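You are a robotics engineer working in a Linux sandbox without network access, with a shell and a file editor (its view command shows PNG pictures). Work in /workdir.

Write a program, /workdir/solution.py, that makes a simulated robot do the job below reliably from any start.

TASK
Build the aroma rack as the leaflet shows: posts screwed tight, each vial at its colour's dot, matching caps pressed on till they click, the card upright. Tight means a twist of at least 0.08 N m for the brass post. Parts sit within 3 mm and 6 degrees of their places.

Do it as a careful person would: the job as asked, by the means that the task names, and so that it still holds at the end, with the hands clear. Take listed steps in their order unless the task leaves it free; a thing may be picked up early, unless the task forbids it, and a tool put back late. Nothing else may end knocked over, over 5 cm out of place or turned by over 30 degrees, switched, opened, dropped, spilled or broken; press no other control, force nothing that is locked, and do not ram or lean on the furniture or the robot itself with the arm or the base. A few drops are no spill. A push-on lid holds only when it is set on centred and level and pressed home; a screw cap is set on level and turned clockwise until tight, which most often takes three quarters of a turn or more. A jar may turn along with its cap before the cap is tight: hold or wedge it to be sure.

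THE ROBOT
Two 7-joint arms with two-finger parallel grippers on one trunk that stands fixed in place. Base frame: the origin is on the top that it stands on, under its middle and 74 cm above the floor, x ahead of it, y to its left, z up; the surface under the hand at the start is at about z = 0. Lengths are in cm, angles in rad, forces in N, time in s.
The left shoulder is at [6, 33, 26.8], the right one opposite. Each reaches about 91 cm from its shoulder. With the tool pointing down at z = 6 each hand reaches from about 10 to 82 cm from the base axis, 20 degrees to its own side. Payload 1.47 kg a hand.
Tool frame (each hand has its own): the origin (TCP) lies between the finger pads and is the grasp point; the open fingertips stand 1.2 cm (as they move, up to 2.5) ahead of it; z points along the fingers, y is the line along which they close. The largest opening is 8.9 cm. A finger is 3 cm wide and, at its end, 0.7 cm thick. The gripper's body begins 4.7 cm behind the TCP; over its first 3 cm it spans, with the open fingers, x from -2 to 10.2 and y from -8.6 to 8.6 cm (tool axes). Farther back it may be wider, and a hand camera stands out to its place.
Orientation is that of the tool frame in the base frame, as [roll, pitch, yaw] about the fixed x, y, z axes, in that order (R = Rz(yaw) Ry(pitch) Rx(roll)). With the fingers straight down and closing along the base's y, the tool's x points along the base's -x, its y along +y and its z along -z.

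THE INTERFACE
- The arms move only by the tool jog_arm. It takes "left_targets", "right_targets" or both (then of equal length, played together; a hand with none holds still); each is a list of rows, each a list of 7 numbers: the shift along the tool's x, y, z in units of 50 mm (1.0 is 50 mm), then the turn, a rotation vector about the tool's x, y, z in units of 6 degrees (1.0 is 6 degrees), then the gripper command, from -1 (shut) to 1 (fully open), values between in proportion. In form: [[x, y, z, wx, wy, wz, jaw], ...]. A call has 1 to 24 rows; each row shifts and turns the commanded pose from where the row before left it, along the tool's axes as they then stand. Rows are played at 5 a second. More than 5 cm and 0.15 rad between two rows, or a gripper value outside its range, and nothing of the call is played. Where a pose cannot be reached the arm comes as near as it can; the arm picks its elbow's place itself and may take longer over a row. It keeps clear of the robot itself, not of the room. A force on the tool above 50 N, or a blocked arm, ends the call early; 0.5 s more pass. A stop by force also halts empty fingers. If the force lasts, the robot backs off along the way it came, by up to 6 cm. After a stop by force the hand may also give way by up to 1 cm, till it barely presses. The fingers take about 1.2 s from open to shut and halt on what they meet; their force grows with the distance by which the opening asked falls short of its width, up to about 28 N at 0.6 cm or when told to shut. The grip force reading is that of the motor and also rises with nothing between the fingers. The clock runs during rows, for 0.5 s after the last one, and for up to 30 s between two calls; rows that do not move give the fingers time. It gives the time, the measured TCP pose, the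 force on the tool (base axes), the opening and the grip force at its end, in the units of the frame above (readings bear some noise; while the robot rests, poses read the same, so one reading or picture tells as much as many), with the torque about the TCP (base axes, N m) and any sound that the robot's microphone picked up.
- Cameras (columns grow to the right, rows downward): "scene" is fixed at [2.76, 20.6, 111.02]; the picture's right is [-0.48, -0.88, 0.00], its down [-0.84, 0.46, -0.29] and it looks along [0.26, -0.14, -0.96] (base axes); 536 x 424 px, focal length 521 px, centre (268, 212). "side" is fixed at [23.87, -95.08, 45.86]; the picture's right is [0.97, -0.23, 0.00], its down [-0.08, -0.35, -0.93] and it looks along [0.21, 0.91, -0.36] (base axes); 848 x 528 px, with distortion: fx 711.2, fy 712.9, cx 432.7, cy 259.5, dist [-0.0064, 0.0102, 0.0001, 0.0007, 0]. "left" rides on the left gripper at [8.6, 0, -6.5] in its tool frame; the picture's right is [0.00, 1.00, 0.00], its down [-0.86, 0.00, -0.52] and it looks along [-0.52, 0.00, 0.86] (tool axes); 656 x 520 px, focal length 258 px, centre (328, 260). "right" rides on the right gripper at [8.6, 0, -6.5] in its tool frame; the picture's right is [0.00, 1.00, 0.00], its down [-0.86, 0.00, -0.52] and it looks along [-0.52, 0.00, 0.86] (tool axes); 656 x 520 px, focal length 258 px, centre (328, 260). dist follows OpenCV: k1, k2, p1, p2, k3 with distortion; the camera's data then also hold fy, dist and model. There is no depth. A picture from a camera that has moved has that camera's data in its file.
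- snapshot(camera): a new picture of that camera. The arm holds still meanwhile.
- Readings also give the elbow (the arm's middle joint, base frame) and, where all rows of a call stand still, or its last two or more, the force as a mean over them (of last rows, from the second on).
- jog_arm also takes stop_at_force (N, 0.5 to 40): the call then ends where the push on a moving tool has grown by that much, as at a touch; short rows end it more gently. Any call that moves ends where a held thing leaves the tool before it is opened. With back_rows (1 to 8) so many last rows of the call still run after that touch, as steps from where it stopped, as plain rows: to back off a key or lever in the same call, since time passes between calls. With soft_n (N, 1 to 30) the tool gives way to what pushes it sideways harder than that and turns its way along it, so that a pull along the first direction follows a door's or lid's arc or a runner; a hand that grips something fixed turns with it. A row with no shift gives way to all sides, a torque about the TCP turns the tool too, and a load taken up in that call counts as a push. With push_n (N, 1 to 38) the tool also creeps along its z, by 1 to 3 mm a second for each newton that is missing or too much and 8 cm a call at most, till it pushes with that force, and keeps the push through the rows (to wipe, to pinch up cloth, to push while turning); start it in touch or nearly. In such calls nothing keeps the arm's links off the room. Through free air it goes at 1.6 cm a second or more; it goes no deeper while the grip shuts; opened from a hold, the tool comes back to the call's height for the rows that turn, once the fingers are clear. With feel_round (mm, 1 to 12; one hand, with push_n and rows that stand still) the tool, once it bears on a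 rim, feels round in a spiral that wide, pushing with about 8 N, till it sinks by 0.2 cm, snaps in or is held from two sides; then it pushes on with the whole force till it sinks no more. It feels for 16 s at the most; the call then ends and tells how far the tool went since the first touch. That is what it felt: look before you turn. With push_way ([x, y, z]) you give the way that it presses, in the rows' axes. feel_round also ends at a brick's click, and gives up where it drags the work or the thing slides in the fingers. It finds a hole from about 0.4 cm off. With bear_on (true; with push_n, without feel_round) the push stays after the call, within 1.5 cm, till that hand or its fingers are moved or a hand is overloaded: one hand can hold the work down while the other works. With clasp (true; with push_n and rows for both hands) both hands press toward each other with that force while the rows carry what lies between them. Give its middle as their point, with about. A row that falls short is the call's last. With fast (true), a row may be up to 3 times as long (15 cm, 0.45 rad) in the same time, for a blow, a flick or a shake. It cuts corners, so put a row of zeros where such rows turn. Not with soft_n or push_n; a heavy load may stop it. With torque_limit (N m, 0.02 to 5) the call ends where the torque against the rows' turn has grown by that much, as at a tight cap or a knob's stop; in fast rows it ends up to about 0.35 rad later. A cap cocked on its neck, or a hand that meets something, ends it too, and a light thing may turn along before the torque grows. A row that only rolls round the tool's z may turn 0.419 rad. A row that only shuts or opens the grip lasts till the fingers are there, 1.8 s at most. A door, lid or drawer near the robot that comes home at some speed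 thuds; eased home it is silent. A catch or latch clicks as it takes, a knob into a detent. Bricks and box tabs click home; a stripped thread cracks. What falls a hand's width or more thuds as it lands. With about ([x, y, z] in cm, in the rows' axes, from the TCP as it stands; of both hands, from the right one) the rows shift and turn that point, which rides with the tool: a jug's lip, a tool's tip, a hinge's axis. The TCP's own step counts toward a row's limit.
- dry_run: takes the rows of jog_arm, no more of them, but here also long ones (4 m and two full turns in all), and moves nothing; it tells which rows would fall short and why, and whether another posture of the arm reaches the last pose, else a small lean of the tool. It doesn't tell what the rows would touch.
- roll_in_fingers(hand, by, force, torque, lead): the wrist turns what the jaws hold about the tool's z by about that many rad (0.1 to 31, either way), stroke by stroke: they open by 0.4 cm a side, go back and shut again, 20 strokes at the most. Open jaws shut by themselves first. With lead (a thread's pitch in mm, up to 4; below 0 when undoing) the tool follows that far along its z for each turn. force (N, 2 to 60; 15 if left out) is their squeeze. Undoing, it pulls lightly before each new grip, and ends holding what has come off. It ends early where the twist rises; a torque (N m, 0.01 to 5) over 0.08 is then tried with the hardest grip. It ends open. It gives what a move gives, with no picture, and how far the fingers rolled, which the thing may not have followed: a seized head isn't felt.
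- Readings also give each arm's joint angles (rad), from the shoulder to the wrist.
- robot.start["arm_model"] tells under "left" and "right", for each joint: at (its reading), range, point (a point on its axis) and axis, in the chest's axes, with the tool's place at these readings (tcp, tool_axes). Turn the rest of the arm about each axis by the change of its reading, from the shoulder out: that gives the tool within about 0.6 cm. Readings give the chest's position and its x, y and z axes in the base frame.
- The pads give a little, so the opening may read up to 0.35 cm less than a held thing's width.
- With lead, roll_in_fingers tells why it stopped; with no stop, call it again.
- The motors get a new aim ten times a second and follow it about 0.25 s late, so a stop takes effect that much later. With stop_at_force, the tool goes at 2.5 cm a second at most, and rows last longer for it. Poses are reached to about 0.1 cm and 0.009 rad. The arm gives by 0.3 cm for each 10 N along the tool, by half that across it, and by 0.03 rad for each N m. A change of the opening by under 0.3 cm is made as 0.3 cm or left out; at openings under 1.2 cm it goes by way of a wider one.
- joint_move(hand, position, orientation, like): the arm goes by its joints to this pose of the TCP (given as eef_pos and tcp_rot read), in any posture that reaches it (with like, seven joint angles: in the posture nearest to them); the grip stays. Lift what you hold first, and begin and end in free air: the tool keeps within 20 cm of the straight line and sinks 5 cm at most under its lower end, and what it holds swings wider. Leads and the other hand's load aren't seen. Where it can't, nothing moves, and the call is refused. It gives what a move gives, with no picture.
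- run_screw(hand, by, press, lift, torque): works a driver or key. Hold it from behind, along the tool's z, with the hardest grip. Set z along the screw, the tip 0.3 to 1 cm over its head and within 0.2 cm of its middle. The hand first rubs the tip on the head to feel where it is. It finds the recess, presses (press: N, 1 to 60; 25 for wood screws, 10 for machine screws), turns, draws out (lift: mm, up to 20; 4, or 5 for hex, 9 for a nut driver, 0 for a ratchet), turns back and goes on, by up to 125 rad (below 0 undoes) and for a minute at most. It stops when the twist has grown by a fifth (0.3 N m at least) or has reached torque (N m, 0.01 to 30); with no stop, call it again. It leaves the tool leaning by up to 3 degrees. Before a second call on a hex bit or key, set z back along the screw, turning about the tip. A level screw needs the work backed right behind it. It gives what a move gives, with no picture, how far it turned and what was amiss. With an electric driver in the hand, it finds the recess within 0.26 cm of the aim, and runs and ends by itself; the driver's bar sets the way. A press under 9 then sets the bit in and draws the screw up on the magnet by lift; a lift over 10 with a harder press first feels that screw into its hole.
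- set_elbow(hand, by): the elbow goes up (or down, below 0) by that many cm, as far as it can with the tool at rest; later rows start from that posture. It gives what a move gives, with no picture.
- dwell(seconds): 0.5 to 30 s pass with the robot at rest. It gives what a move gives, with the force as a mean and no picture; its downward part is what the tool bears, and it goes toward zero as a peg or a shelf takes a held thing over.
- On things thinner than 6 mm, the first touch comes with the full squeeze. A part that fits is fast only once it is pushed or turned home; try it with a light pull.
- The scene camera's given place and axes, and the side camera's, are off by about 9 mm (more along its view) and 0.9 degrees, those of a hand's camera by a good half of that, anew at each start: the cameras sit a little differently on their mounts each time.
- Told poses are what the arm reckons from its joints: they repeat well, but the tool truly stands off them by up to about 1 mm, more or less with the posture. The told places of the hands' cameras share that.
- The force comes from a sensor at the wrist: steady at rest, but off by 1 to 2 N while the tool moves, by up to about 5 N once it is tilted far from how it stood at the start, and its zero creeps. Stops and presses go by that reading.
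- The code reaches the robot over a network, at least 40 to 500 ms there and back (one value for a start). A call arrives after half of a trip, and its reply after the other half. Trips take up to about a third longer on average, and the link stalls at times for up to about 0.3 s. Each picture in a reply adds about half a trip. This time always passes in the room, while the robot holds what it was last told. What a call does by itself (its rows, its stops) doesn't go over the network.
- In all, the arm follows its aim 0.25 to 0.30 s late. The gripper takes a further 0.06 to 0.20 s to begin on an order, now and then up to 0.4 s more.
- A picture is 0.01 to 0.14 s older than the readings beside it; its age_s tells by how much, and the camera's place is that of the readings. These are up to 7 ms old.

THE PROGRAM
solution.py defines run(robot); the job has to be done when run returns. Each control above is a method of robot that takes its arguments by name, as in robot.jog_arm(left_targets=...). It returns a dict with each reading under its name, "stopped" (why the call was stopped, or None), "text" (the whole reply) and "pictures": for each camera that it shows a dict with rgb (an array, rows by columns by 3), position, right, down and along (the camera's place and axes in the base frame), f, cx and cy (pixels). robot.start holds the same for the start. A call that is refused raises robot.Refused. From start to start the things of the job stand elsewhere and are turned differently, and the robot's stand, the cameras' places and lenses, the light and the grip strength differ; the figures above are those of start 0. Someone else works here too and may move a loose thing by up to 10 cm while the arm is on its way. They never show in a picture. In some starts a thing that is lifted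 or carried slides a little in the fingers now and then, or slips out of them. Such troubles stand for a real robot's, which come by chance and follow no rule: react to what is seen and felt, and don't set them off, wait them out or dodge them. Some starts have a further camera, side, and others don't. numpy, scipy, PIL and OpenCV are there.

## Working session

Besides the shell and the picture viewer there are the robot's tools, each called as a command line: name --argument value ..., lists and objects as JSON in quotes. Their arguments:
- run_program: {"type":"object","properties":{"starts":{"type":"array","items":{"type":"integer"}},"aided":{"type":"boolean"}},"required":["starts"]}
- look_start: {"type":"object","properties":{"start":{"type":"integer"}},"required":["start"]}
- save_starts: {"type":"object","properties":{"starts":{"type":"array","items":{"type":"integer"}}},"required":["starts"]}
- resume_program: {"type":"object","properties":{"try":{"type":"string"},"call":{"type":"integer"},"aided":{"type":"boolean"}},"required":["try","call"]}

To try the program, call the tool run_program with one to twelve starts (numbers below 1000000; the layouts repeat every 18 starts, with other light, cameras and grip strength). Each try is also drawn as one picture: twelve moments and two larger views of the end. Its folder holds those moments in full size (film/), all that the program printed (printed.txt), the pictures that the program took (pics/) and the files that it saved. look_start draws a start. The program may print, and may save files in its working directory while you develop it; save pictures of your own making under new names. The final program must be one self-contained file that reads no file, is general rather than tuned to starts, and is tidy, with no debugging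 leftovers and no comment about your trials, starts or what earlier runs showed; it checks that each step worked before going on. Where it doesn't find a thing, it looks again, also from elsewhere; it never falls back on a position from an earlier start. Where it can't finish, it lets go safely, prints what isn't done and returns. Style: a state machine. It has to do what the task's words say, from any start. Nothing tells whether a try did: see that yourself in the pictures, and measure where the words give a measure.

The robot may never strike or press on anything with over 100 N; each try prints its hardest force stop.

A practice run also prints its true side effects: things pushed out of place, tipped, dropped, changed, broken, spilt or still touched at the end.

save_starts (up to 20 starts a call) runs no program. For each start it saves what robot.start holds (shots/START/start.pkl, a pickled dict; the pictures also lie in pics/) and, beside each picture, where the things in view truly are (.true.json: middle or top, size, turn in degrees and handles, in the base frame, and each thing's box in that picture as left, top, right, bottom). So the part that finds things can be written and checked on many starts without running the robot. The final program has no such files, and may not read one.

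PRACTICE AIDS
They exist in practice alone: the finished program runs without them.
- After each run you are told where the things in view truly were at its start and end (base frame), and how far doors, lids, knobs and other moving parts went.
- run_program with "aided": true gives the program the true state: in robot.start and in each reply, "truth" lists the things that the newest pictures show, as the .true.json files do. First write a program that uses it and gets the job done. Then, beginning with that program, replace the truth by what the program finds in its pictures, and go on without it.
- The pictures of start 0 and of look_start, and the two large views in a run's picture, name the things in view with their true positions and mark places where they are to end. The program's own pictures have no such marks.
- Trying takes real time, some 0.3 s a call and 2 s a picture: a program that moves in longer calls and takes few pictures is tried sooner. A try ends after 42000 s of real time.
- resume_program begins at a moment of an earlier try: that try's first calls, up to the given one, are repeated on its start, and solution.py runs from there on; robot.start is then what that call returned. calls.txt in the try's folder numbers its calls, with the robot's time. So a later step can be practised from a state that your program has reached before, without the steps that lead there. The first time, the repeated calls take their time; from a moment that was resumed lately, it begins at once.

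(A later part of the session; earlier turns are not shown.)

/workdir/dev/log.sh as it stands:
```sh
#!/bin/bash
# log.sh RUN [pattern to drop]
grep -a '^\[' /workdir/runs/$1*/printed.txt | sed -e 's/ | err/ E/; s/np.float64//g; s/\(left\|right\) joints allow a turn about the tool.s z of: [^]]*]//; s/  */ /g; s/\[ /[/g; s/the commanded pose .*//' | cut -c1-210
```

run_program --starts '[0,15,3,4]' --aided true

```text
start 0: the program ran to its end; ended at 550 s after 302 calls; force stops 0; side effects: none; picture: runs/020_start0/film.png
truly, at the start (base frame, cm): aroma rack base middle [22.7, 6.3, 2.6], turned 86.0 degrees; holed rail middle [43.6, 14.7, 1.4], turned 56.0 degrees; cherry vial middle [32.0, 32.9, 5.8], turned -91.0 degrees; lemon vial middle [29.2, 39.9, 5.8], turned -91.0 degrees; mint vial middle [39.0, 32.7, 5.8], turned -91.0 degrees; violet vial middle [22.2, 40.1, 5.8], turned -91.0 degrees; pepper vial middle [36.2, 39.8, 5.8], turned -91.0 degrees; key card middle [43.0, -20.3, 5.4], turned -91.0 degrees; brass post middle [19.1, 32.6, 1.7], turned 119.0 degrees; brass post middle [23.6, -17.0, 3.7], turned -91.0 degrees; red vial cap middle [26.2, -29.2, 1.8], turned 84.0 degrees; yellow vial cap middle [31.0, -19.2, 1.8], turned 133.0 degrees; green vial cap middle [35.4, -26.7, 1.8], turned -6.0 degrees; purple vial cap middle [40.0, -14.9, 1.8], turned 88.0 degrees; black vial cap middle [23.0, -22.4, 1.8], turned 154.0 degrees; beige work board middle [34.1, 7.8, 1.6], turned -91.0 degrees
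truly, at the end (base frame, cm): aroma rack base middle [26.1, 8.1, 2.6], turned 89.0 degrees; holed rail middle [43.6, 14.7, 1.4], turned 56.0 degrees; cherry vial middle [25.6, -4.7, 7.0], turned 14.0 degrees; lemon vial middle [29.2, 39.9, 5.8], turned -91.0 degrees; mint vial middle [25.7, 4.1, 7.0], turned 178.0 degrees; violet vial middle [22.2, 40.1, 5.8], turned -91.0 degrees; pepper vial middle [36.2, 39.8, 5.8], turned -91.0 degrees; key card middle [25.7, 22.4, 7.6], turned 89.0 degrees; brass post middle [19.1, 32.6, 1.7], turned 119.0 degrees; brass post middle [23.6, -17.0, 3.7], turned -91.0 degrees; red vial cap middle [25.6, -4.7, 11.6], turned -23.0 degrees; yellow vial cap middle [31.0, -19.2, 1.8], turned 133.0 degrees; green vial cap middle [25.7, 4.1, 11.6], turned 113.0 degrees; purple vial cap middle [40.0, -14.9, 1.8], turned 88.0 degrees; black vial cap middle [23.0, -22.4, 1.8], turned 154.0 degrees
0.01 -0.04  0.09] tilt 0 est 0.1 true in hand [-0.12 -0.07  4.61]
[269 488s p81] confirm base 0.82 [-0.    0.02  0.  ] | err [-0.04  0.05 -0.6 ] tilt 0 est 0.0
[271 496s p81] lowered (np.float64(0.0), np.float64(0.0)) [-0.02 -0.04  0.04] [-1.1  0.   1.1] left joints allow a turn about the tool's z of: [2.793, -3.491] 
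[274 500s p82] confirm base 0.77 [-0.02 -0.01 -0.  ] | err [-0.06  0.04 -0.6 ] tilt 0 est 0.0
[274 500s p82] verify 0.72 [ 0.02 -0.02  0.09] | err [-0.    0.02  0.04] tilt 0 est 0.2
[277 507s p83] confirm green cap 0.76 [-0.11  0.02  0.  ] | err [0.02 0.02 0.06] tilt 0 est 0.6
[280 513s p84] confirm green cap 0.74 [ 0.   -0.02  0.  ] | err [0.02 0.   0.06] tilt 0 est 0.5
[281 515s p84] grip 2.64 27.60 [-0.65 -0.3   0.17] 
[282 515s p85] in hand 0.61 [0.01 0.   0.  ] [-0.   -0.08 -0.  ] 2.64 | err [ 0.01 -0.01  0.07] tilt 0 est 0.4 true in hand [ 0.01 -0.    1.82]
[285 519s p86] in hand 0.64 [-0.    0.   -0.01] [-0.   -0.06 -0.  ] 2.64 | err [0.03 0.03 0.  ] tilt 0 est 0.3 true in hand [0.03 0.   1.8 ]
[288 524s p87] in hand 0.79 [-0.    0.    0.04] [ 0.  -0.1 -0. ] 2.64 | err [-0.02  0.06  0.01] tilt 1 est 0.6 true in hand [ 0.05 -0.04  1.83]
[288 524s p87] confirm base 0.80 [0.   0.01 0.  ] | err [-0.06  0.05 -0.6 ] tilt 0 est 0.0
[288 524s p87] vial top 0.80 [0.02 0.   0.  ] | err [-0.02  0.06 -0.05] tilt 0 est 0.0
[290 527s p88] in hand 0.79 [-0.   -0.   -0.01] [ 0.   -0.11 -0.  ] 2.64 | err [ 0.02 -0.02  0.02] tilt 0 est 0.4 true in hand [-0.04  0.01  1.8 ]
[290 527s p88] confirm base 0.80 [ 0.   -0.02  0.  ] | err [-0.05  0.03 -0.6 ] tilt 0 est 0.0
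[290 527s p88] vial top 0.81 [0.01 0.02 0.  ] | err [-0.02  0.05 -0.05] tilt 0 est 0.0
[292 532s p88] lowered (np.float64(0.0), np.float64(0.0)) [ 0.01 -0.07  0.16] [-0.6 -0.3  1.1] left joints allow a turn about the tool's z of: [2.793, -4.189] 
[297 542s p88] press 24 [ 0.32 -0.35 -0.01] [-0.9  0.1  2.8] left joints allow a turn about the tool's z of: [2.793, -4.189] | heard: snap 
[297 542s p88] clicked True 
[299 544s p89] confirm base 0.80 [-0.   -0.02  0.  ] | err [-0.05  0.01 -0.6 ] tilt 0 est 0.0
[299 544s p89] vial top 0.68 [ 0.1 -0.2  0. ] | err [ 0.07 -0.18 -0.05] tilt 0 est 0.1
[299 544s p89] verify 0.71 [-0.03  0.14  0.06] | err [ 0.05 -0.04  0.07] tilt 0 est 0.1
[300 544s p90] later tilt 5 [-0.1   0.31  4.49] fit [0. 0. 0.] [-5. -0.  5.] 0.00 
Not done (None): post 1, post 2, rail, yellow vial, purple vial, black vial, yellow cap, purple cap, black cap, card.
[302 550s p90] END

start 15: the program ran to its end; ended at 541 s after 221 calls; force stops 0; side effects: none; picture: runs/020_start15/film.png
truly, at the start (base frame, cm): aroma rack base middle [21.1, 7.5, 2.6], turned 82.0 degrees; holed rail middle [47.9, 18.7, 1.4], turned -157.0 degrees; cherry vial middle [33.2, 32.2, 5.8], turned -90.0 degrees; lemon vial middle [30.2, 39.2, 5.8], turned -90.0 degrees; mint vial middle [40.2, 32.2, 5.8], turned -90.0 degrees; violet vial middle [23.2, 39.2, 5.8], turned -90.0 degrees; pepper vial middle [37.2, 39.2, 5.8], turned -90.0 degrees; key card middle [45.2, -20.8, 5.4], turned -90.0 degrees; brass post middle [18.2, 30.7, 1.4], turned -180.0 degrees; brass post middle [15.7, -13.5, 0.8], turned -34.0 degrees; red vial cap middle [30.2, -24.8, 1.8], turned -90.0 degrees; yellow vial cap middle [34.9, -19.6, 1.8], turned 56.0 degrees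; green vial cap middle [39.6, -25.2, 1.8], turned 82.0 degrees; purple vial cap middle [41.5, -16.9, 1.8], turned 104.0 degrees; black vial cap middle [24.5, -30.0, 1.8], turned -152.0 degrees; beige work board middle [35.7, 7.2, 1.6], turned -90.0 degrees
truly, at the end (base frame, cm): aroma rack base middle [31.8, 39.5, 5.2], turned 98.0 degrees; holed rail middle [48.0, 34.9, 1.4], turned -162.0 degrees; cherry vial middle [34.3, 49.6, 5.8], turned -100.0 degrees; lemon vial middle [32.6, 56.7, 6.0], turned -105.0 degrees; mint vial middle [41.4, 49.0, 5.8], turned -95.0 degrees; violet vial middle [24.9, 57.3, 5.8], turned -94.0 degrees; pepper vial middle [38.9, 56.2, 5.8], turned -94.0 degrees; key card middle [42.0, -4.2, 5.4], turned -94.0 degrees; brass post middle [15.6, 34.6, 0.8], turned 150.0 degrees; brass post middle [38.1, 24.3, 1.7], turned 31.0 degrees; red vial cap middle [27.0, -7.1, 1.8], turned -94.0 degrees; yellow vial cap middle [32.1, -2.3, 1.8], turned 52.0 degrees; green vial cap middle [36.4, -8.2, 1.8], turned 78.0 degrees; purple vial cap middle [38.9, -0.1, 1.8], turned 100.0 degrees; black vial cap middle [21.0, -11.8, 1.8], turned -157.0 degrees
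t touch: [0.02, 0.38, -0.02] 
[181 416s p46] feel (0.12, 0) 0.31 0.28 [-0.05  0.46 -0.28] [ 0.61 -1.34  3.88] 21.20 right joints allow a turn about the tool's z of: [4.538, -1.745] | the right tool went since the first touch: [0.37, 0.02, -0.02] 
[185 439s p46] feel (-0.2, 0) 0.30 0.28 [ 0.09  0.3  -0.28] [ 0.13 -0.91  3.92] 21.40 right joints allow a turn about the tool's z of: [4.363, -1.745] | the right tool went since the first touch: [0.08, 0.35, -0.02] 
[189 462s p46] feel (0, 0.15) 0.28 0.24 [-0.08  0.58 -0.24] [ 0.22 -1.32  3.81] 21.20 right joints allow a turn about the tool's z of: [4.363, -1.745] | the right tool went since the first touch: [0.36, 0.08, -0.02] 
[193 485s p46] feel (0.25, -0.1) 0.27 0.23 [ 0.12  0.35 -0.22] [ 0.22 -0.95  3.88] 21.50 right joints allow a turn about the tool's z of: [4.538, -1.745] | the right tool went since the first touch: [0.35, 0.05, -0.03] 
[195 487s p47] in hand 0.65 [-0.    0.   -0.09] [-0.   -0.06 -0.  ] 1.56 | err [ 0.09 -0.09 -0.1 ] tilt 1 est 0.1 true in hand [ 0.11 -0.08  1.09]
[196 487s p48] confirm base 0.19 [0.32 0.03 0.  ] | err [-0.37 -0.03 -1.08] tilt 2 est 0.1
[199 495s p48] roll (0, 0) 0.33 0.29 [-0.    0.07 -0.29] [ 1.2 -1.8  4.4] 7.70 right joints allow a turn about the tool's z of: [4.538, -1.745] 
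[203 503s p48] roll (0.12, 0) 0.29 0.28 [ 0.08  0.03 -0.27] [-2.1 -2.6  8. ] 6.20 right joints allow a turn about the tool's z of: [5.061, -1.745] 
[207 510s p48] roll (-0.2, 0) 0.28 0.26 [-0.29  0.01 -0.26] [-1.2 -2.   5.4] 6.10 right joints allow a turn about the tool's z of: [4.538, -1.745] 
[211 519s p48] roll (0, 0.15) 0.28 0.27 [-0.02  0.16 -0.27] [-2.5 -3.1  8.7] 6.40 right joints allow a turn about the tool's z of: [4.538, -1.745] 
[215 527s p48] roll (0.25, -0.1) 0.28 0.25 [ 0.16  0.04 -0.24] [-0.7 -3.6  6.9] 6.20 right joints allow a turn about the tool's z of: [5.061, -1.745] 
[217 528s p49] in hand 0.61 [0.   0.   0.03] [-0.    0.04 -0.  ] 1.60 | err [ 0.08 -0.24 -0.16] tilt 1 est 0.1 true in hand [0.23 0.03 1.05]
[218 528s p50] confirm base 0.24 [0.09 0.05 0.  ] | err [-0.29 -0.31 -1.08] tilt 1 est 0.1
[220 538s p50] probe ended the right arm was stopped: stopped (right hand): the held thing left the tool; the commanded pose is now the measured one 
While stopping: the post 2 has slipped out of the fingers.
Not done (None): post 1, post 2, rail, red vial, yellow vial, green vial, purple vial, black vial, red cap, yellow cap, green cap, purple cap, black cap, card.
[221 541s p50] END

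start 3: the program ran to its end; ended at 369 s after 214 calls; force stops 0; side effects: none; picture: runs/020_start3/film.png
truly, at the start (base frame, cm): aroma rack base middle [20.4, 2.2, 2.6], turned -90.0 degrees; holed rail middle [33.0, -1.2, 1.4], turned 85.0 degrees; cherry vial middle [28.2, 27.2, 5.8], turned -90.0 degrees; lemon vial middle [25.2, 34.2, 5.8], turned -90.0 degrees; mint vial middle [35.2, 27.2, 5.8], turned -90.0 degrees; violet vial middle [18.2, 34.2, 5.8], turned -90.0 degrees; pepper vial middle [32.2, 34.2, 5.8], turned -90.0 degrees; key card middle [40.2, -25.8, 5.4], turned -90.0 degrees; brass post middle [12.8, 24.7, 1.1], turned -145.0 degrees; brass post middle [21.3, -19.5, 1.7], turned 150.0 degrees; red vial cap middle [25.2, -29.8, 1.8], turned -90.0 degrees; yellow vial cap middle [26.1, -21.6, 1.8], turned -93.0 degrees; green vial cap middle [30.4, -33.8, 1.8], turned 11.0 degrees; purple vial cap middle [32.6, -26.1, 1.8], turned -67.0 degrees; black vial cap middle [18.2, -29.8, 1.8], turned -90.0 degrees; beige work board middle [30.7, 2.2, 1.6], turned -90.0 degrees
truly, at the end (base frame, cm): aroma rack base middle [20.4, 2.2, 2.6], turned -90.0 degrees; holed rail middle [33.0, -1.2, 1.4], turned 85.0 degrees; cherry vial middle [28.2, 27.2, 5.8], turned -90.0 degrees; lemon vial middle [25.2, 34.2, 5.8], turned -90.0 degrees; mint vial middle [35.2, 27.2, 5.8], turned -90.0 degrees; violet vial middle [18.2, 34.2, 5.8], turned -90.0 degrees; pepper vial middle [32.2, 34.2, 5.8], turned -90.0 degrees; key card middle [40.2, -25.8, 5.4], turned -90.0 degrees; brass post middle [12.8, 24.7, 1.1], turned -145.0 degrees; brass post middle [21.3, -19.5, 1.7], turned 150.0 degrees; red vial cap middle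 [25.2, -29.8, 1.8], turned -90.0 degrees; yellow vial cap middle [26.1, -21.6, 1.8], turned -93.0 degrees; green vial cap middle [30.4, -33.8, 1.8], turned 11.0 degrees; purple vial cap middle [32.6, -26.1, 1.8], turned -67.0 degrees; black vial cap middle [18.2, -29.8, 1.8], turned -90.0 degrees
] detect red vial 0.45 [ 32.42 -31.59   2.37] | err [ -0.47 -57.59  -3.76] tilt 0 est 93.8
[61 96s p18] detect purple vial 0.42 [ 39.79 -27.72   2.67] | err [ 16.91 -60.78  -3.7 ] tilt 0 est 96.8
[61 96s p18] detect green vial 0.40 [ 30.44 -26.3    2.29] | err [ -4.77 -58.35  -3.72] tilt 0 est 92.5
[61 96s p18] detect black cap 0.53 [27.94 40.47  1.31] | err [ 9.12 70.95 -0.45] tilt 0 est 87.8
[61 96s p18] detect purple cap 0.30 [-11.84 -55.56   1.32] | err [-44.4  -30.39  -0.47] tilt 0 est 89.3
[68 137s p20] no view ('left', 'right') [-5.63 46.   12.39] 
[68 137s p20] no view ('left', 'right') [-5.63 46.   12.39] 
[68 137s p20] visit the right arm has no free way 
[68 137s p20] visit the right arm has no free way 
[68 137s p20] no view ('left', 'right') [-15.63  32.    12.39] 
[68 137s p20] visit the right arm has no free way 
[68 137s p20] visit the right arm has no free way 
[68 137s p20] no view ('left', 'right') [-15.63  32.    12.39] 
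[68 137s p20] no view ('left', 'right') [ 4.37 52.   12.39] 
[68 137s p20] no view ('left', 'right') [ 4.37 52.   12.39] 
[81 157s p24] no view ('left', 'right') [24.37 52.   12.39] 
[81 157s p24] no view ('left', 'right') [24.37 52.   12.39] 
[106 194s p32] detect green vial 0.12 [ 19.91 -36.94   0.9 ] | err [-15.31 -64.13  -0.05] tilt 0 est 0.2
[120 218s p36] detect green vial 0.49 [ 27.44 -41.91   2.08] | err [ -6.14 -64.54  -3.66] tilt 0 est 89.3
[174 304s p52] detect red cap 0.17 [ 68.67 -23.75   1.59] | err [43.42  5.12 -0.2 ] tilt 0 est 89.3
[187 326s p56] no view ('left', 'right') [-5.63 46.   12.39] 
[187 326s p56] no view ('left', 'right') [-5.63 46.   12.39] 
[187 326s p56] visit the right arm has no free way 
[187 326s p56] visit the right arm has no free way 
[187 326s p56] no view ('left', 'right') [-15.63  32.    12.39] 
[187 326s p56] visit the right arm has no free way 
[187 326s p56] visit the right arm has no free way 
[187 326s p56] no view ('left', 'right') [-15.63  32.    12.39] 
[187 326s p56] no view ('left', 'right') [ 4.37 52.   12.39] 
[187 326s p56] no view ('left', 'right') [ 4.37 52.   12.39] 
[200 348s p60] no view ('left', 'right') [24.37 52.   12.39] 
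[200 348s p60] no view ('left', 'right') [24.37 52.   12.39] 
[212 364s p64] TROUBLE locate the red cap is nowhere to be seen 
Not done (the red cap is nowhere to be seen): base, post 1, post 2, rail, red vial, yellow vial, green vial, purple vial, black vial, red cap, yellow cap, green cap, purple cap, black cap, card.
[214 369s p64] END

start 4: the program ran to its end; ended at 562 s after 348 calls; force stops 0; side effects: none; picture: runs/020_start4/film.png
truly, at the start (base frame, cm): aroma rack base middle [18.9, -3.2, 2.6], turned -89.0 degrees; holed rail middle [35.4, 5.8, 1.4], turned -107.0 degrees; cherry vial middle [31.8, 22.6, 5.8], turned -89.0 degrees; lemon vial middle [28.7, 29.6, 5.8], turned -89.0 degrees; mint vial middle [38.8, 22.8, 5.8], turned -89.0 degrees; violet vial middle [21.7, 29.4, 5.8], turned -89.0 degrees; pepper vial middle [35.7, 29.7, 5.8], turned -89.0 degrees; key card middle [44.8, -30.1, 5.4], turned -89.0 degrees; brass post middle [19.8, 19.3, 1.7], turned -130.0 degrees; brass post middle [23.2, -29.2, 1.7], turned -53.0 degrees; red vial cap middle [28.9, -37.9, 1.8], turned 83.0 degrees; yellow vial cap middle [31.9, -20.6, 1.8], turned -105.0 degrees; green vial cap middle [41.4, -33.5, 1.8], turned -13.0 degrees; purple vial cap middle [39.3, -27.2, 1.8], turned -89.0 degrees; black vial cap middle [22.9, -34.5, 1.8], turned -89.0 degrees; beige work board middle [34.8, -2.3, 1.6], turned -89.0 degrees
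truly, at the end (base frame, cm): aroma rack base middle [23.9, -4.6, 2.6], turned -89.0 degrees; holed rail middle [34.3, 6.2, 1.4], turned -106.0 degrees; cherry vial middle [31.9, 22.7, 5.8], turned -87.0 degrees; lemon vial middle [26.6, 19.8, 2.1], turned 145.0 degrees; mint vial middle [73.7, 16.4, 1.2], turned -178.0 degrees; violet vial middle [21.7, 29.4, 5.8], turned -89.0 degrees; pepper vial middle [32.5, 28.7, 3.0], turned -52.0 degrees; key card middle [38.2, -29.3, 2.4], turned -101.0 degrees; brass post middle [19.7, 19.4, 1.7], turned 142.0 degrees; brass post middle [23.1, -29.3, 1.7], turned -142.0 degrees; red vial cap middle [25.4, -38.9, 1.8], turned 87.0 degrees; yellow vial cap middle [38.7, -19.4, 1.8], turned 58.0 degrees; green vial cap middle [44.3, -37.2, 1.8], turned -13.0 degrees; purple vial cap middle [39.3, -27.2, 1.8], turned -89.0 degrees; black vial cap middle [32.2, -33.5, 1.8], turned -80.0 degrees
s p70] DROP card [ 43.27 -28.11   1.5 ] ([43.4, -28.1, 5.4], 0, -89.0) [] 
[255 413s p73] doubt purple cap 0.13 | err [-0.14 -0.09  0.03] tilt 0 est 0.5
[255 413s p73] confirm green cap 0.22 [0.04 0.08 0.  ] | err [-0.07 -0.02  0.04] tilt 0 est 0.9
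[258 418s p74] confirm green cap 0.23 [-0.03 -0.03  0.  ] | err [-0.09 -0.04  0.04] tilt 0 est 0.9
[260 422s p74] grip 2.64 27.90 [ 0.1  -0.33 -0.32] 
[261 422s p75] in hand 0.16 [ 0.02 -0.01  0.  ] [ 0.02 -0.03 -0.  ] 2.64 | err [-0.07 -0.09  0.05] tilt 0 est 0.6 true in hand [0.14 0.02 1.86]
[264 425s p76] in hand 0.58 [-0.   -0.    0.01] [ 0.   -0.09 -0.  ] 2.64 | err [-0.04 -0.05  0.03] tilt 0 est 0.5 true in hand [0.11 0.02 1.82]
[273 438s p78] DROP green cap [ 44.29 -36.96   1.5 ] ([44.3, -37.2, 1.8], 0, -13.0) [] 
[284 452s p81] confirm yellow vial 0.73 [-0.01  0.01  0.  ] | err [-0.01 -0.08 -0.03] tilt 0 est 0.2
[287 460s p82] confirm yellow vial 0.72 [0.01 0.01 0.  ] | err [-0.   -0.07 -0.03] tilt 0 est 0.2
[289 464s p82] grip 2.37 28.20 [ 0.11 -0.22 -0.4 ] 
[290 464s p83] in hand 0.68 [-0.02 -0.   -0.  ] [-0.03  0.01 -0.  ] 2.37 | err [-0.   -0.05 -0.02] tilt 0 est 0.2 true in hand [-0.06  0.01  4.56]
[293 468s p84] in hand 0.65 [ 0.    0.   -0.02] [-0.01  0.01  0.  ] 2.37 | err [ 0.03 -0.04  0.08] tilt 0 est 0.2 true in hand [-0.04  0.01  4.62]
[302 483s p86] DROP yellow vial [28.   27.23  1.5 ] ([26.6, 19.8, 2.1], 90, 145.0) ['heard: thud'] 
[316 508s p89] confirm purple cap 0.41 [ 0.05  0.   -0.  ] | err [-0.09 -0.09  0.03] tilt 0 est 0.4
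[318 513s p89] touched [0.02 0.   1.69] left joints allow a turn about the tool's z of: [5.236, -1.396] 
[318 513s p89] skip purple cap the purple cap could not be reached 
[323 522s p90] confirm rail 0.91 [-0.    0.01 -0.  ] | err [-0.1  -0.04 -0.02] tilt 0 est 0.1
[326 531s p91] confirm rail 0.85 [ 0.01 -0.01 -0.  ] | err [-0.08 -0.05 -0.02] tilt 0 est 0.1
[327 533s p91] grip 4.00 27.90 [-0.13 -0.09  0.76] 
[328 533s p92] in hand 0.78 [-0.04 -0.03 -0.  ] [ 0.   -0.09 -0.06] 4.00 | err [ 0.02 -0.02 -0.06] tilt 0 est 0.1 true in hand [-0.01  0.02  2.07]
[331 537s p93] in hand 0.79 [ 0.   -0.   -0.01] [ 0.02 -0.04  0.01] 4.00 | err [-0.06 -0.05  0.03] tilt 0 est 0.4 true in hand [-0.06 -0.05  2.13]
[340 551s p95] DROP rail [34.3   5.98  1.5 ] ([34.3, 6.2, 1.4], 0, -106.0) ['heard: thud'] 
Not done (None): post 1, post 2, rail, red vial, yellow vial, green vial, purple vial, black vial, red cap, yellow cap, green cap, purple cap, black cap, card.
[348 561s p97] END
```

```bash
cd /workdir; dev/log.sh 020_start15 | grep -v 'in hand' | tail -32; echo; dev/log.sh 020_start0 | grep  'held\|released\|guided\|end \|later\|press\|lowered'; echo; dev/log.sh 020_start3 | head -14; dev/log.sh 020_start4 | grep 'DROP\|skip'
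```

```text
[104 227s p30] confirm base 0.79 [-0.01 -0.04 0.01] E [0.04 -0.03 -0.59] tilt 0 est 0.0
[113 246s p32] confirm post 2 0.84 [0. -0. 0.01] E [0.02 0.06 0.05] tilt 90 est 89.9
[119 259s p33] confirm post 2 0.83 [-0.02 -0.04 0.01] E [0. 0.01 0.05] tilt 90 est 90.2
[122 266s p34] confirm post 2 0.73 [0.01 -0.01 0.01] E [0.01 0.01 0.06] tilt 90 est 90.3
[123 269s p34] grip 1.56 27.80 [0.04 0. -0.15] 
[132 289s p37] lowered ((0.0), (0.0)) [0.07 0.01 0.01] [-0.1 -0.9 0.6] 
[135 294s p38] confirm post 2 0.62 [-0.01 0.05 -0. ] E [0.06 0.03 -0. ] tilt 0 est 0.1
[138 303s p39] confirm post 2 0.72 [-0.03 0.06 -0. ] E [0.03 0.09 -0. ] tilt 0 est 0.1
[141 314s p40] confirm post 2 0.70 [-0.05 0.07 0. ] E [-0.02 0.15 0. ] tilt 0 est 0.2
[143 318s p40] grip 1.60 27.70 [0.11 0.09 -0.07] 
[150 330s p43] confirm base 0.83 [0.06 0.04 0. ] E [0.04 0.05 -0.59] tilt 0 est 0.0
[152 333s p44] confirm base 0.79 [-0.02 -0.01 0. ] E [0.02 0.04 -0.59] tilt 0 est 0.1
[155 339s p44] push (0, 0) 0.76 0.31 [-0.03 0.03 -0.31] [0.2 -0.7 0.4] 6.30 
[159 346s p44] push (0.12, 0) 0.75 0.75 [0.11 -0.06 -0.75] [0.1 -0.4 0.1] 5.20 
[163 353s p44] push (-0.2, 0) 0.83 0.83 [-0.14 0.05 -0.83] [-0.1 -0.4 0.1] 5.40 
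[167 360s p44] push (0, 0.15) 0.83 0.83 [0.03 0.22 -0.83] [0. -0.4 0.6] 5.40 
[171 368s p44] push (0.25, -0.1) 0.71 0.51 [0.12 -0.24 -0.51] [0.4 -1.2 -3.4] 5.70 
[174 370s p46] confirm base 0.20 [0.02 -0.09 -0. ] E [0.14 -0.16 -1.49] tilt 3 est 0.1
[177 393s p46] feel (0, 0) 0.33 0.32 [0.38 0.21 -0.31] [0.58 -1.08 3.98] 22.90 | the right tool went since the first touch: [0.02, 0.38, -0.02] 
[181 416s p46] feel (0.12, 0) 0.31 0.28 [-0.05 0.46 -0.28] [0.61 -1.34 3.88] 21.20 | the right tool went since the first touch: [0.37, 0.02, -0.02] 
[185 439s p46] feel (-0.2, 0) 0.30 0.28 [0.09 0.3 -0.28] [0.13 -0.91 3.92] 21.40 | the right tool went since the first touch: [0.08, 0.35, -0.02] 
[189 462s p46] feel (0, 0.15) 0.28 0.24 [-0.08 0.58 -0.24] [0.22 -1.32 3.81] 21.20 | the right tool went since the first touch: [0.36, 0.08, -0.02] 
[193 485s p46] feel (0.25, -0.1) 0.27 0.23 [0.12 0.35 -0.22] [0.22 -0.95 3.88] 21.50 | the right tool went since the first touch: [0.35, 0.05, -0.03] 
[196 487s p48] confirm base 0.19 [0.32 0.03 0. ] E [-0.37 -0.03 -1.08] tilt 2 est 0.1
[199 495s p48] roll (0, 0) 0.33 0.29 [-0. 0.07 -0.29] [1.2 -1.8 4.4] 7.70 
[203 503s p48] roll (0.12, 0) 0.29 0.28 [0.08 0.03 -0.27] [-2.1 -2.6 8. ] 6.20 
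[207 510s p48] roll (-0.2, 0) 0.28 0.26 [-0.29 0.01 -0.26] [-1.2 -2. 5.4] 6.10 
[211 519s p48] roll (0, 0.15) 0.28 0.27 [-0.02 0.16 -0.27] [-2.5 -3.1 8.7] 6.40 
[215 527s p48] roll (0.25, -0.1) 0.28 0.25 [0.16 0.04 -0.24] [-0.7 -3.6 6.9] 6.20 
[218 528s p50] confirm base 0.24 [0.09 0.05 0. ] E [-0.29 -0.31 -1.08] tilt 1 est 0.1
[220 538s p50] probe ended the right arm was stopped: stopped (right hand): the held thing left the tool; 
[221 541s p50] END 

[99 208s p29] lowered ((0.0), (0.0)) [-0.01 0.07 0.05] [-1. 0.4 -0.7] 
[120 245s p36] lowered ((0.0), (0.0)) [0.02 -0.04 1.15] [-0.3 -0.2 0.6] 
[124 250s p37] lowered ((0.1), (0.0)) [-0.01 0.06 1.12] [-0.1 0.1 0.1] 
[128 255s p38] lowered ((-0.1), (0.0)) [0.02 -0.02 1.27] [-0.2 0.2 1.5] 
[132 261s p39] lowered ((0.0), (0.1)) [0.02 -0.03 0.09] [0.5 -0.2 1. ] 
[133 261s p40] held dy=0 tilt 0 [0.01 0.05 4.49] fit [0.27 0.65 0.18] [-4.17 -0.28 4.06] 0.23 
[136 265s p41] released tilt 5 [0.01 0.35 4.49] fit [0.64 0.33 0.2 ] [-5.25 -1.04 4.39] 1.88 
[139 269s p42] guided tilt 0 [0.02 -0.05 4.49] fit [0.49 0.67 0.2 ] [-3.57 0.03 4.54] 0.59 
[142 273s p43] released again tilt 5 [0.01 0.35 4.49] fit [0.66 0.24 0.23] [-5.41 -0.05 3.93] 1.88 
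[147 281s p44] held dy=0 tilt 0 [0.01 0.05 4.49] fit [0.42 0.65 0.18] [-4.92 -0.29 3.75] 0.23 
[150 284s p45] guided tilt 1 [0.01 0.15 4.49] fit [0.35 0.37 0.2 ] [-4.94 1.14 4.67] 0.56 
[153 289s p46] released again tilt 1 [0.01 0.15 4.49] fit [0.36 0.73 0.25] [-4.87 -1.13 3.71] 1.85 
[158 296s p47] held dy=0.06 tilt 0 [-0.09 0.05 4.49] fit [0.39 0.65 0.16] [-4.84 -0.31 3.76] 0.23 
[161 300s p48] released tilt 5 [-0.09 0.35 4.49] fit [0.66 0.27 0.2 ] [-5.41 -0.63 4.07] 1.88 
[164 304s p49] guided tilt 2 [-0.09 0.15 4.49] fit [0.3 0.33 0.2 ] [-4.9 0.74 4.43] 0.59 
[167 308s p50] released again tilt 2 [-0.09 0.15 4.49] fit [0.26 0.71 0.24] [-4.67 -1.49 3.88] 1.88 
[172 315s p51] held dy=-0.06 tilt 0 [0.01 0.05 4.49] fit [0.42 0.68 0.19] [-4.55 -0.11 3.82] 0.23 
[175 320s p52] guided tilt 1 [0.01 0.05 4.49] fit [0.29 0.71 0.2 ] [-4.69 -0.07 4.55] 0.59 
[178 324s p53] released again tilt 5 [0.02 -0.35 4.49] fit [0.31 0.28 0.57] [-5.15 0.67 5.1 ] 1.88 
[183 331s p54] held dy=0.12 tilt 0 [-0.09 0.05 4.49] fit [0.43 0.66 0.19] [-5.03 -0.38 3.87] 0.23 
[186 335s p55] released tilt 0 [-0.09 0.05 4.49] fit [0.32 0.66 0.25] [-4.97 -0.18 3.63] 1.88 
[189 339s p56] guided tilt 0 [-0.09 0.05 4.49] fit [0.32 0.64 0.2 ] [-4.82 -0.02 4.47] 0.59 
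[192 343s p57] released again tilt 0 [-0.09 0.05 4.49] fit [0.31 0.66 0.26] [-4.92 -0.16 3.56] 1.88 
[197 350s p58] held dy=-0.12 tilt 0 [-0.09 0.05 4.49] fit [0.34 0.77 0.19] [-4.59 -0.12 3.62] 0.23 
[200 355s p59] guided tilt 0 [-0.09 0.05 4.49] fit [0.36 0.68 0.17] [-4.94 -0.05 3.73] 0.49 
[203 359s p60] released again tilt 0 [-0.09 0.05 4.49] fit [0.38 0.67 0.26] [-5.16 -0.15 3.92] 1.88 
[205 362s p61] end tilt 0 [-0.09 0.05 4.49] fit [0.34 0.78 0.26] [-3.88 0.03 2.98] 1.88 
[224 402s p67] lowered ((0.0), (0.0)) [0. 0.02 0.05] [-0.5 -0.5 0.7] 
[245 443s p74] lowered ((0.0), (0.0)) [0.01 -0.06 0.16] [-0.7 -0.2 1.1] 
[250 453s p74] press 24 [0.29 -0.54 -0. ] [-0.8 0.3 3.4] | heard: snap 
[271 496s p81] lowered ((0.0), (0.0)) [-0.02 -0.04 0.04] [-1.1 0. 1.1] 
[292 532s p88] lowered ((0.0), (0.0)) [0.01 -0.07 0.16] [-0.6 -0.3 1.1] 
[297 542s p88] press 24 [0.32 -0.35 -0.01] [-0.9 0.1 2.8] | heard: snap 
[300 544s p90] later tilt 5 [-0.1 0.31 4.49] fit [0. 0. 0.] [-5. -0. 5.] 0.00 

[20 35s p6] visit the left arm has no free way 
[20 35s p6] visit the left arm has no free way 
[20 35s p6] no view ['left'] [32. 36. 24.] 
[20 35s p6] no view ['left'] [28. 46. 24.] 
[20 35s p6] visit the left arm has no free way 
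[20 35s p6] no view ['left'] [26. 18. 24.] 
[30 49s p9] no view ['left'] [19.55 6.01 14.8 ] 
[33 55s p10] no view ['left'] [14.33 7.36 13.18] 
[36 59s p11] no view ['left'] [20.59 6.56 14.8 ] 
[61 96s p18] calibrated 0.84 9 [0.06 0.2 1.11 0.22 -0.02 0.27] [0.09 -0.2 0.27 0.12 -0.23 0.23] E [-0. 0.01 -0.58] tilt 0 est 0.2
[61 96s p18] detect black vial 0.48 [25.48 -31.7 2.25] E [-11.41 -64.68 -3.71] tilt 0 est 91.8
[61 96s p18] detect yellow vial 0.47 [28.42 -14.42 2.22] E [1.76 -53.24 -3.71] tilt 0 est 91.5
[61 96s p18] detect red vial 0.45 [32.42 -31.59 2.37] E [-0.47 -57.59 -3.76] tilt 0 est 93.8
[61 96s p18] detect purple vial 0.42 [39.79 -27.72 2.67] E [16.91 -60.78 -3.7 ] tilt 0 est 96.8
[120 214s p36] DROP green vial [39.35 20.16 1.5 ] ([73.7, 16.4, 1.2], 90, -178.0) ['heard: thud'] 
[151 260s p44] DROP red cap [25.33 -39.12 1.5 ] ([25.4, -38.9, 1.8], 0, 87.0) [] 
[180 306s p52] DROP black vial [33.86 34.04 1.5 ] ([32.6, 28.7, 3.0], 77, -52.0) ['heard: thud'] 
[210 347s p60] DROP yellow cap [29.23 -21.7 1.5 ] ([38.7, -19.4, 1.8], 180, 58.0) [] 
[222 367s p64] skip black cap the black cap has left its place 
[246 404s p70] DROP card [43.27 -28.11 1.5 ] ([43.4, -28.1, 5.4], 0, -89.0) [] 
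[273 438s p78] DROP green cap [44.29 -36.96 1.5 ] ([44.3, -37.2, 1.8], 0, -13.0) [] 
[302 483s p86] DROP yellow vial [28. 27.23 1.5 ] ([26.6, 19.8, 2.1], 90, 145.0) ['heard: thud'] 
[318 513s p89] skip purple cap the purple cap could not be reached 
[340 551s p95] DROP rail [34.3 5.98 1.5 ] ([34.3, 6.2, 1.4], 0, -106.0) ['heard: thud'] 
```

View /workdir/runs/020_start15/film.png

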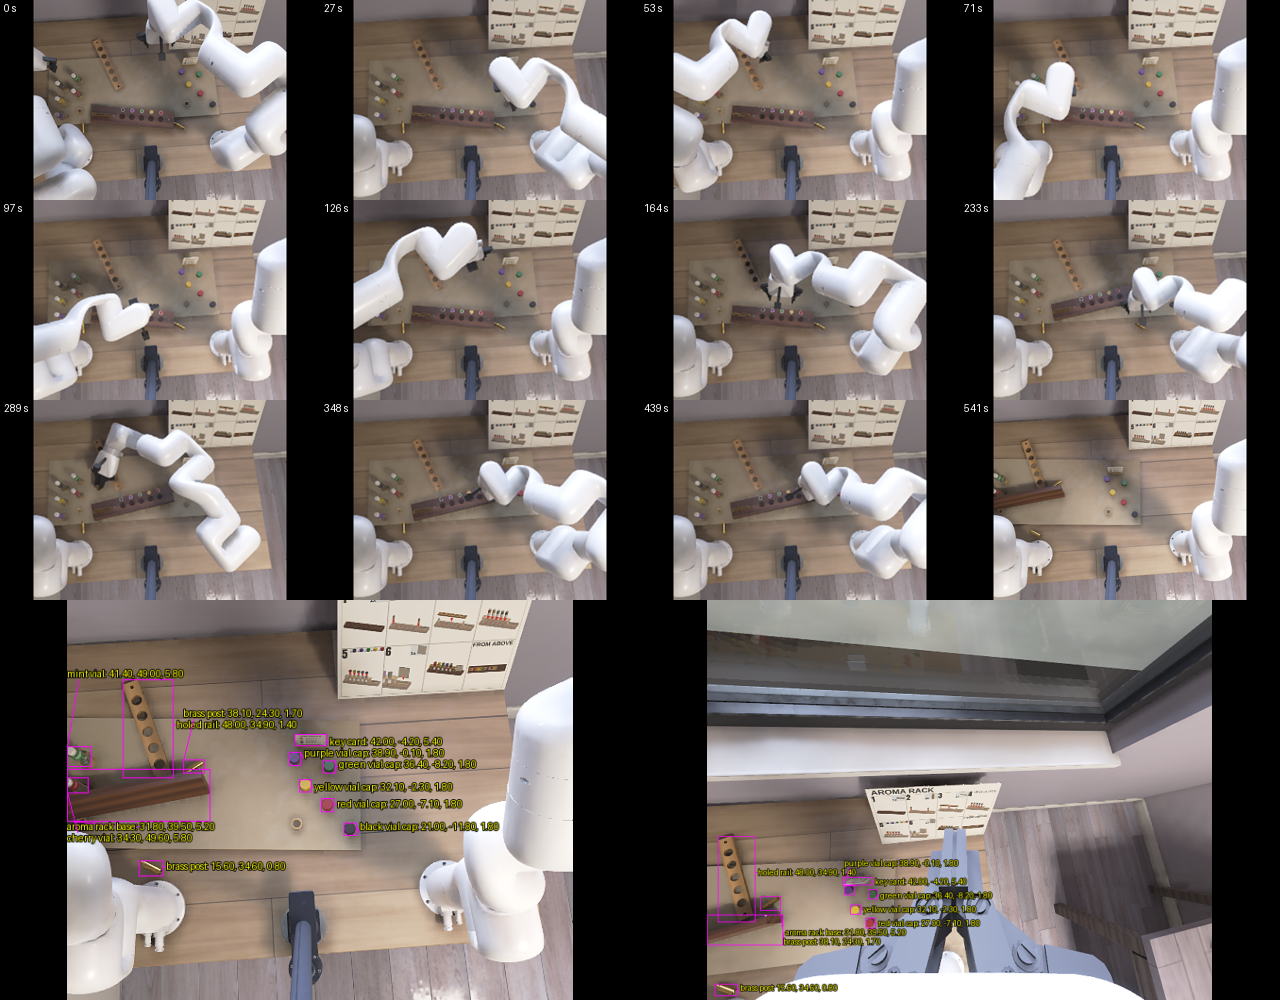

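```bash
cd /workdir; ls; ls src dev runs; wc -l src/*.py
```

```text
data
dev
pics
runs
shots
solution.py
src
start0
v
dev:
__pycache__
build.sh
ds.py
end.py
geo.py
grips.py
last.py
lib.py
log.sh
mk.py
note.py
p2.py
p3.py
p4.py
p5.py
p6.py
probe.py
t1.py
t10.py
t11.py
t12.py
t13.py
t14.py
t15.py
t16.py
t17.py
t18.py
t19.py
t2.py
t20.py
t3.py
t4.py
t5.py
t6.py
t7.py
t8.py
t9.py
tail.py
viz.py

runs:
002_start0
003_start0
004_start0
006_start0
006_start7
007_start1
007_start10
007_start11
007_start12
007_start13
007_start2
007_start3
007_start4
007_start5
007_start6
007_start8
007_start9
008_start108
008_start115
008_start14
008_start15
008_start16
008_start17
009_start115
009_start5
010_start15
011_start15
012_start15
013_start15
014_start3
015_start3
016_start11
016_start15
017_start11
017_start15
018_start11
018_start15
019_start0
019_start15
020_start0
020_start15
020_start3
020_start4

src:
a_head.py
b_arm.py
c_world.py
d_plan.py
e_body.py
f_see.py
g_find.py
h_eyes.py
i_grip.py
j_hands.py
k_fit.py
z_job.py
   121 src/a_head.py
   127 src/b_arm.py
   203 src/c_world.py
   170 src/d_plan.py
   138 src/e_body.py
   232 src/f_see.py
   320 src/g_find.py
   209 src/h_eyes.py
   233 src/i_grip.py
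   176 src/j_hands.py
    83 src/k_fit.py
   177 src/z_job.py
  2189 total
```

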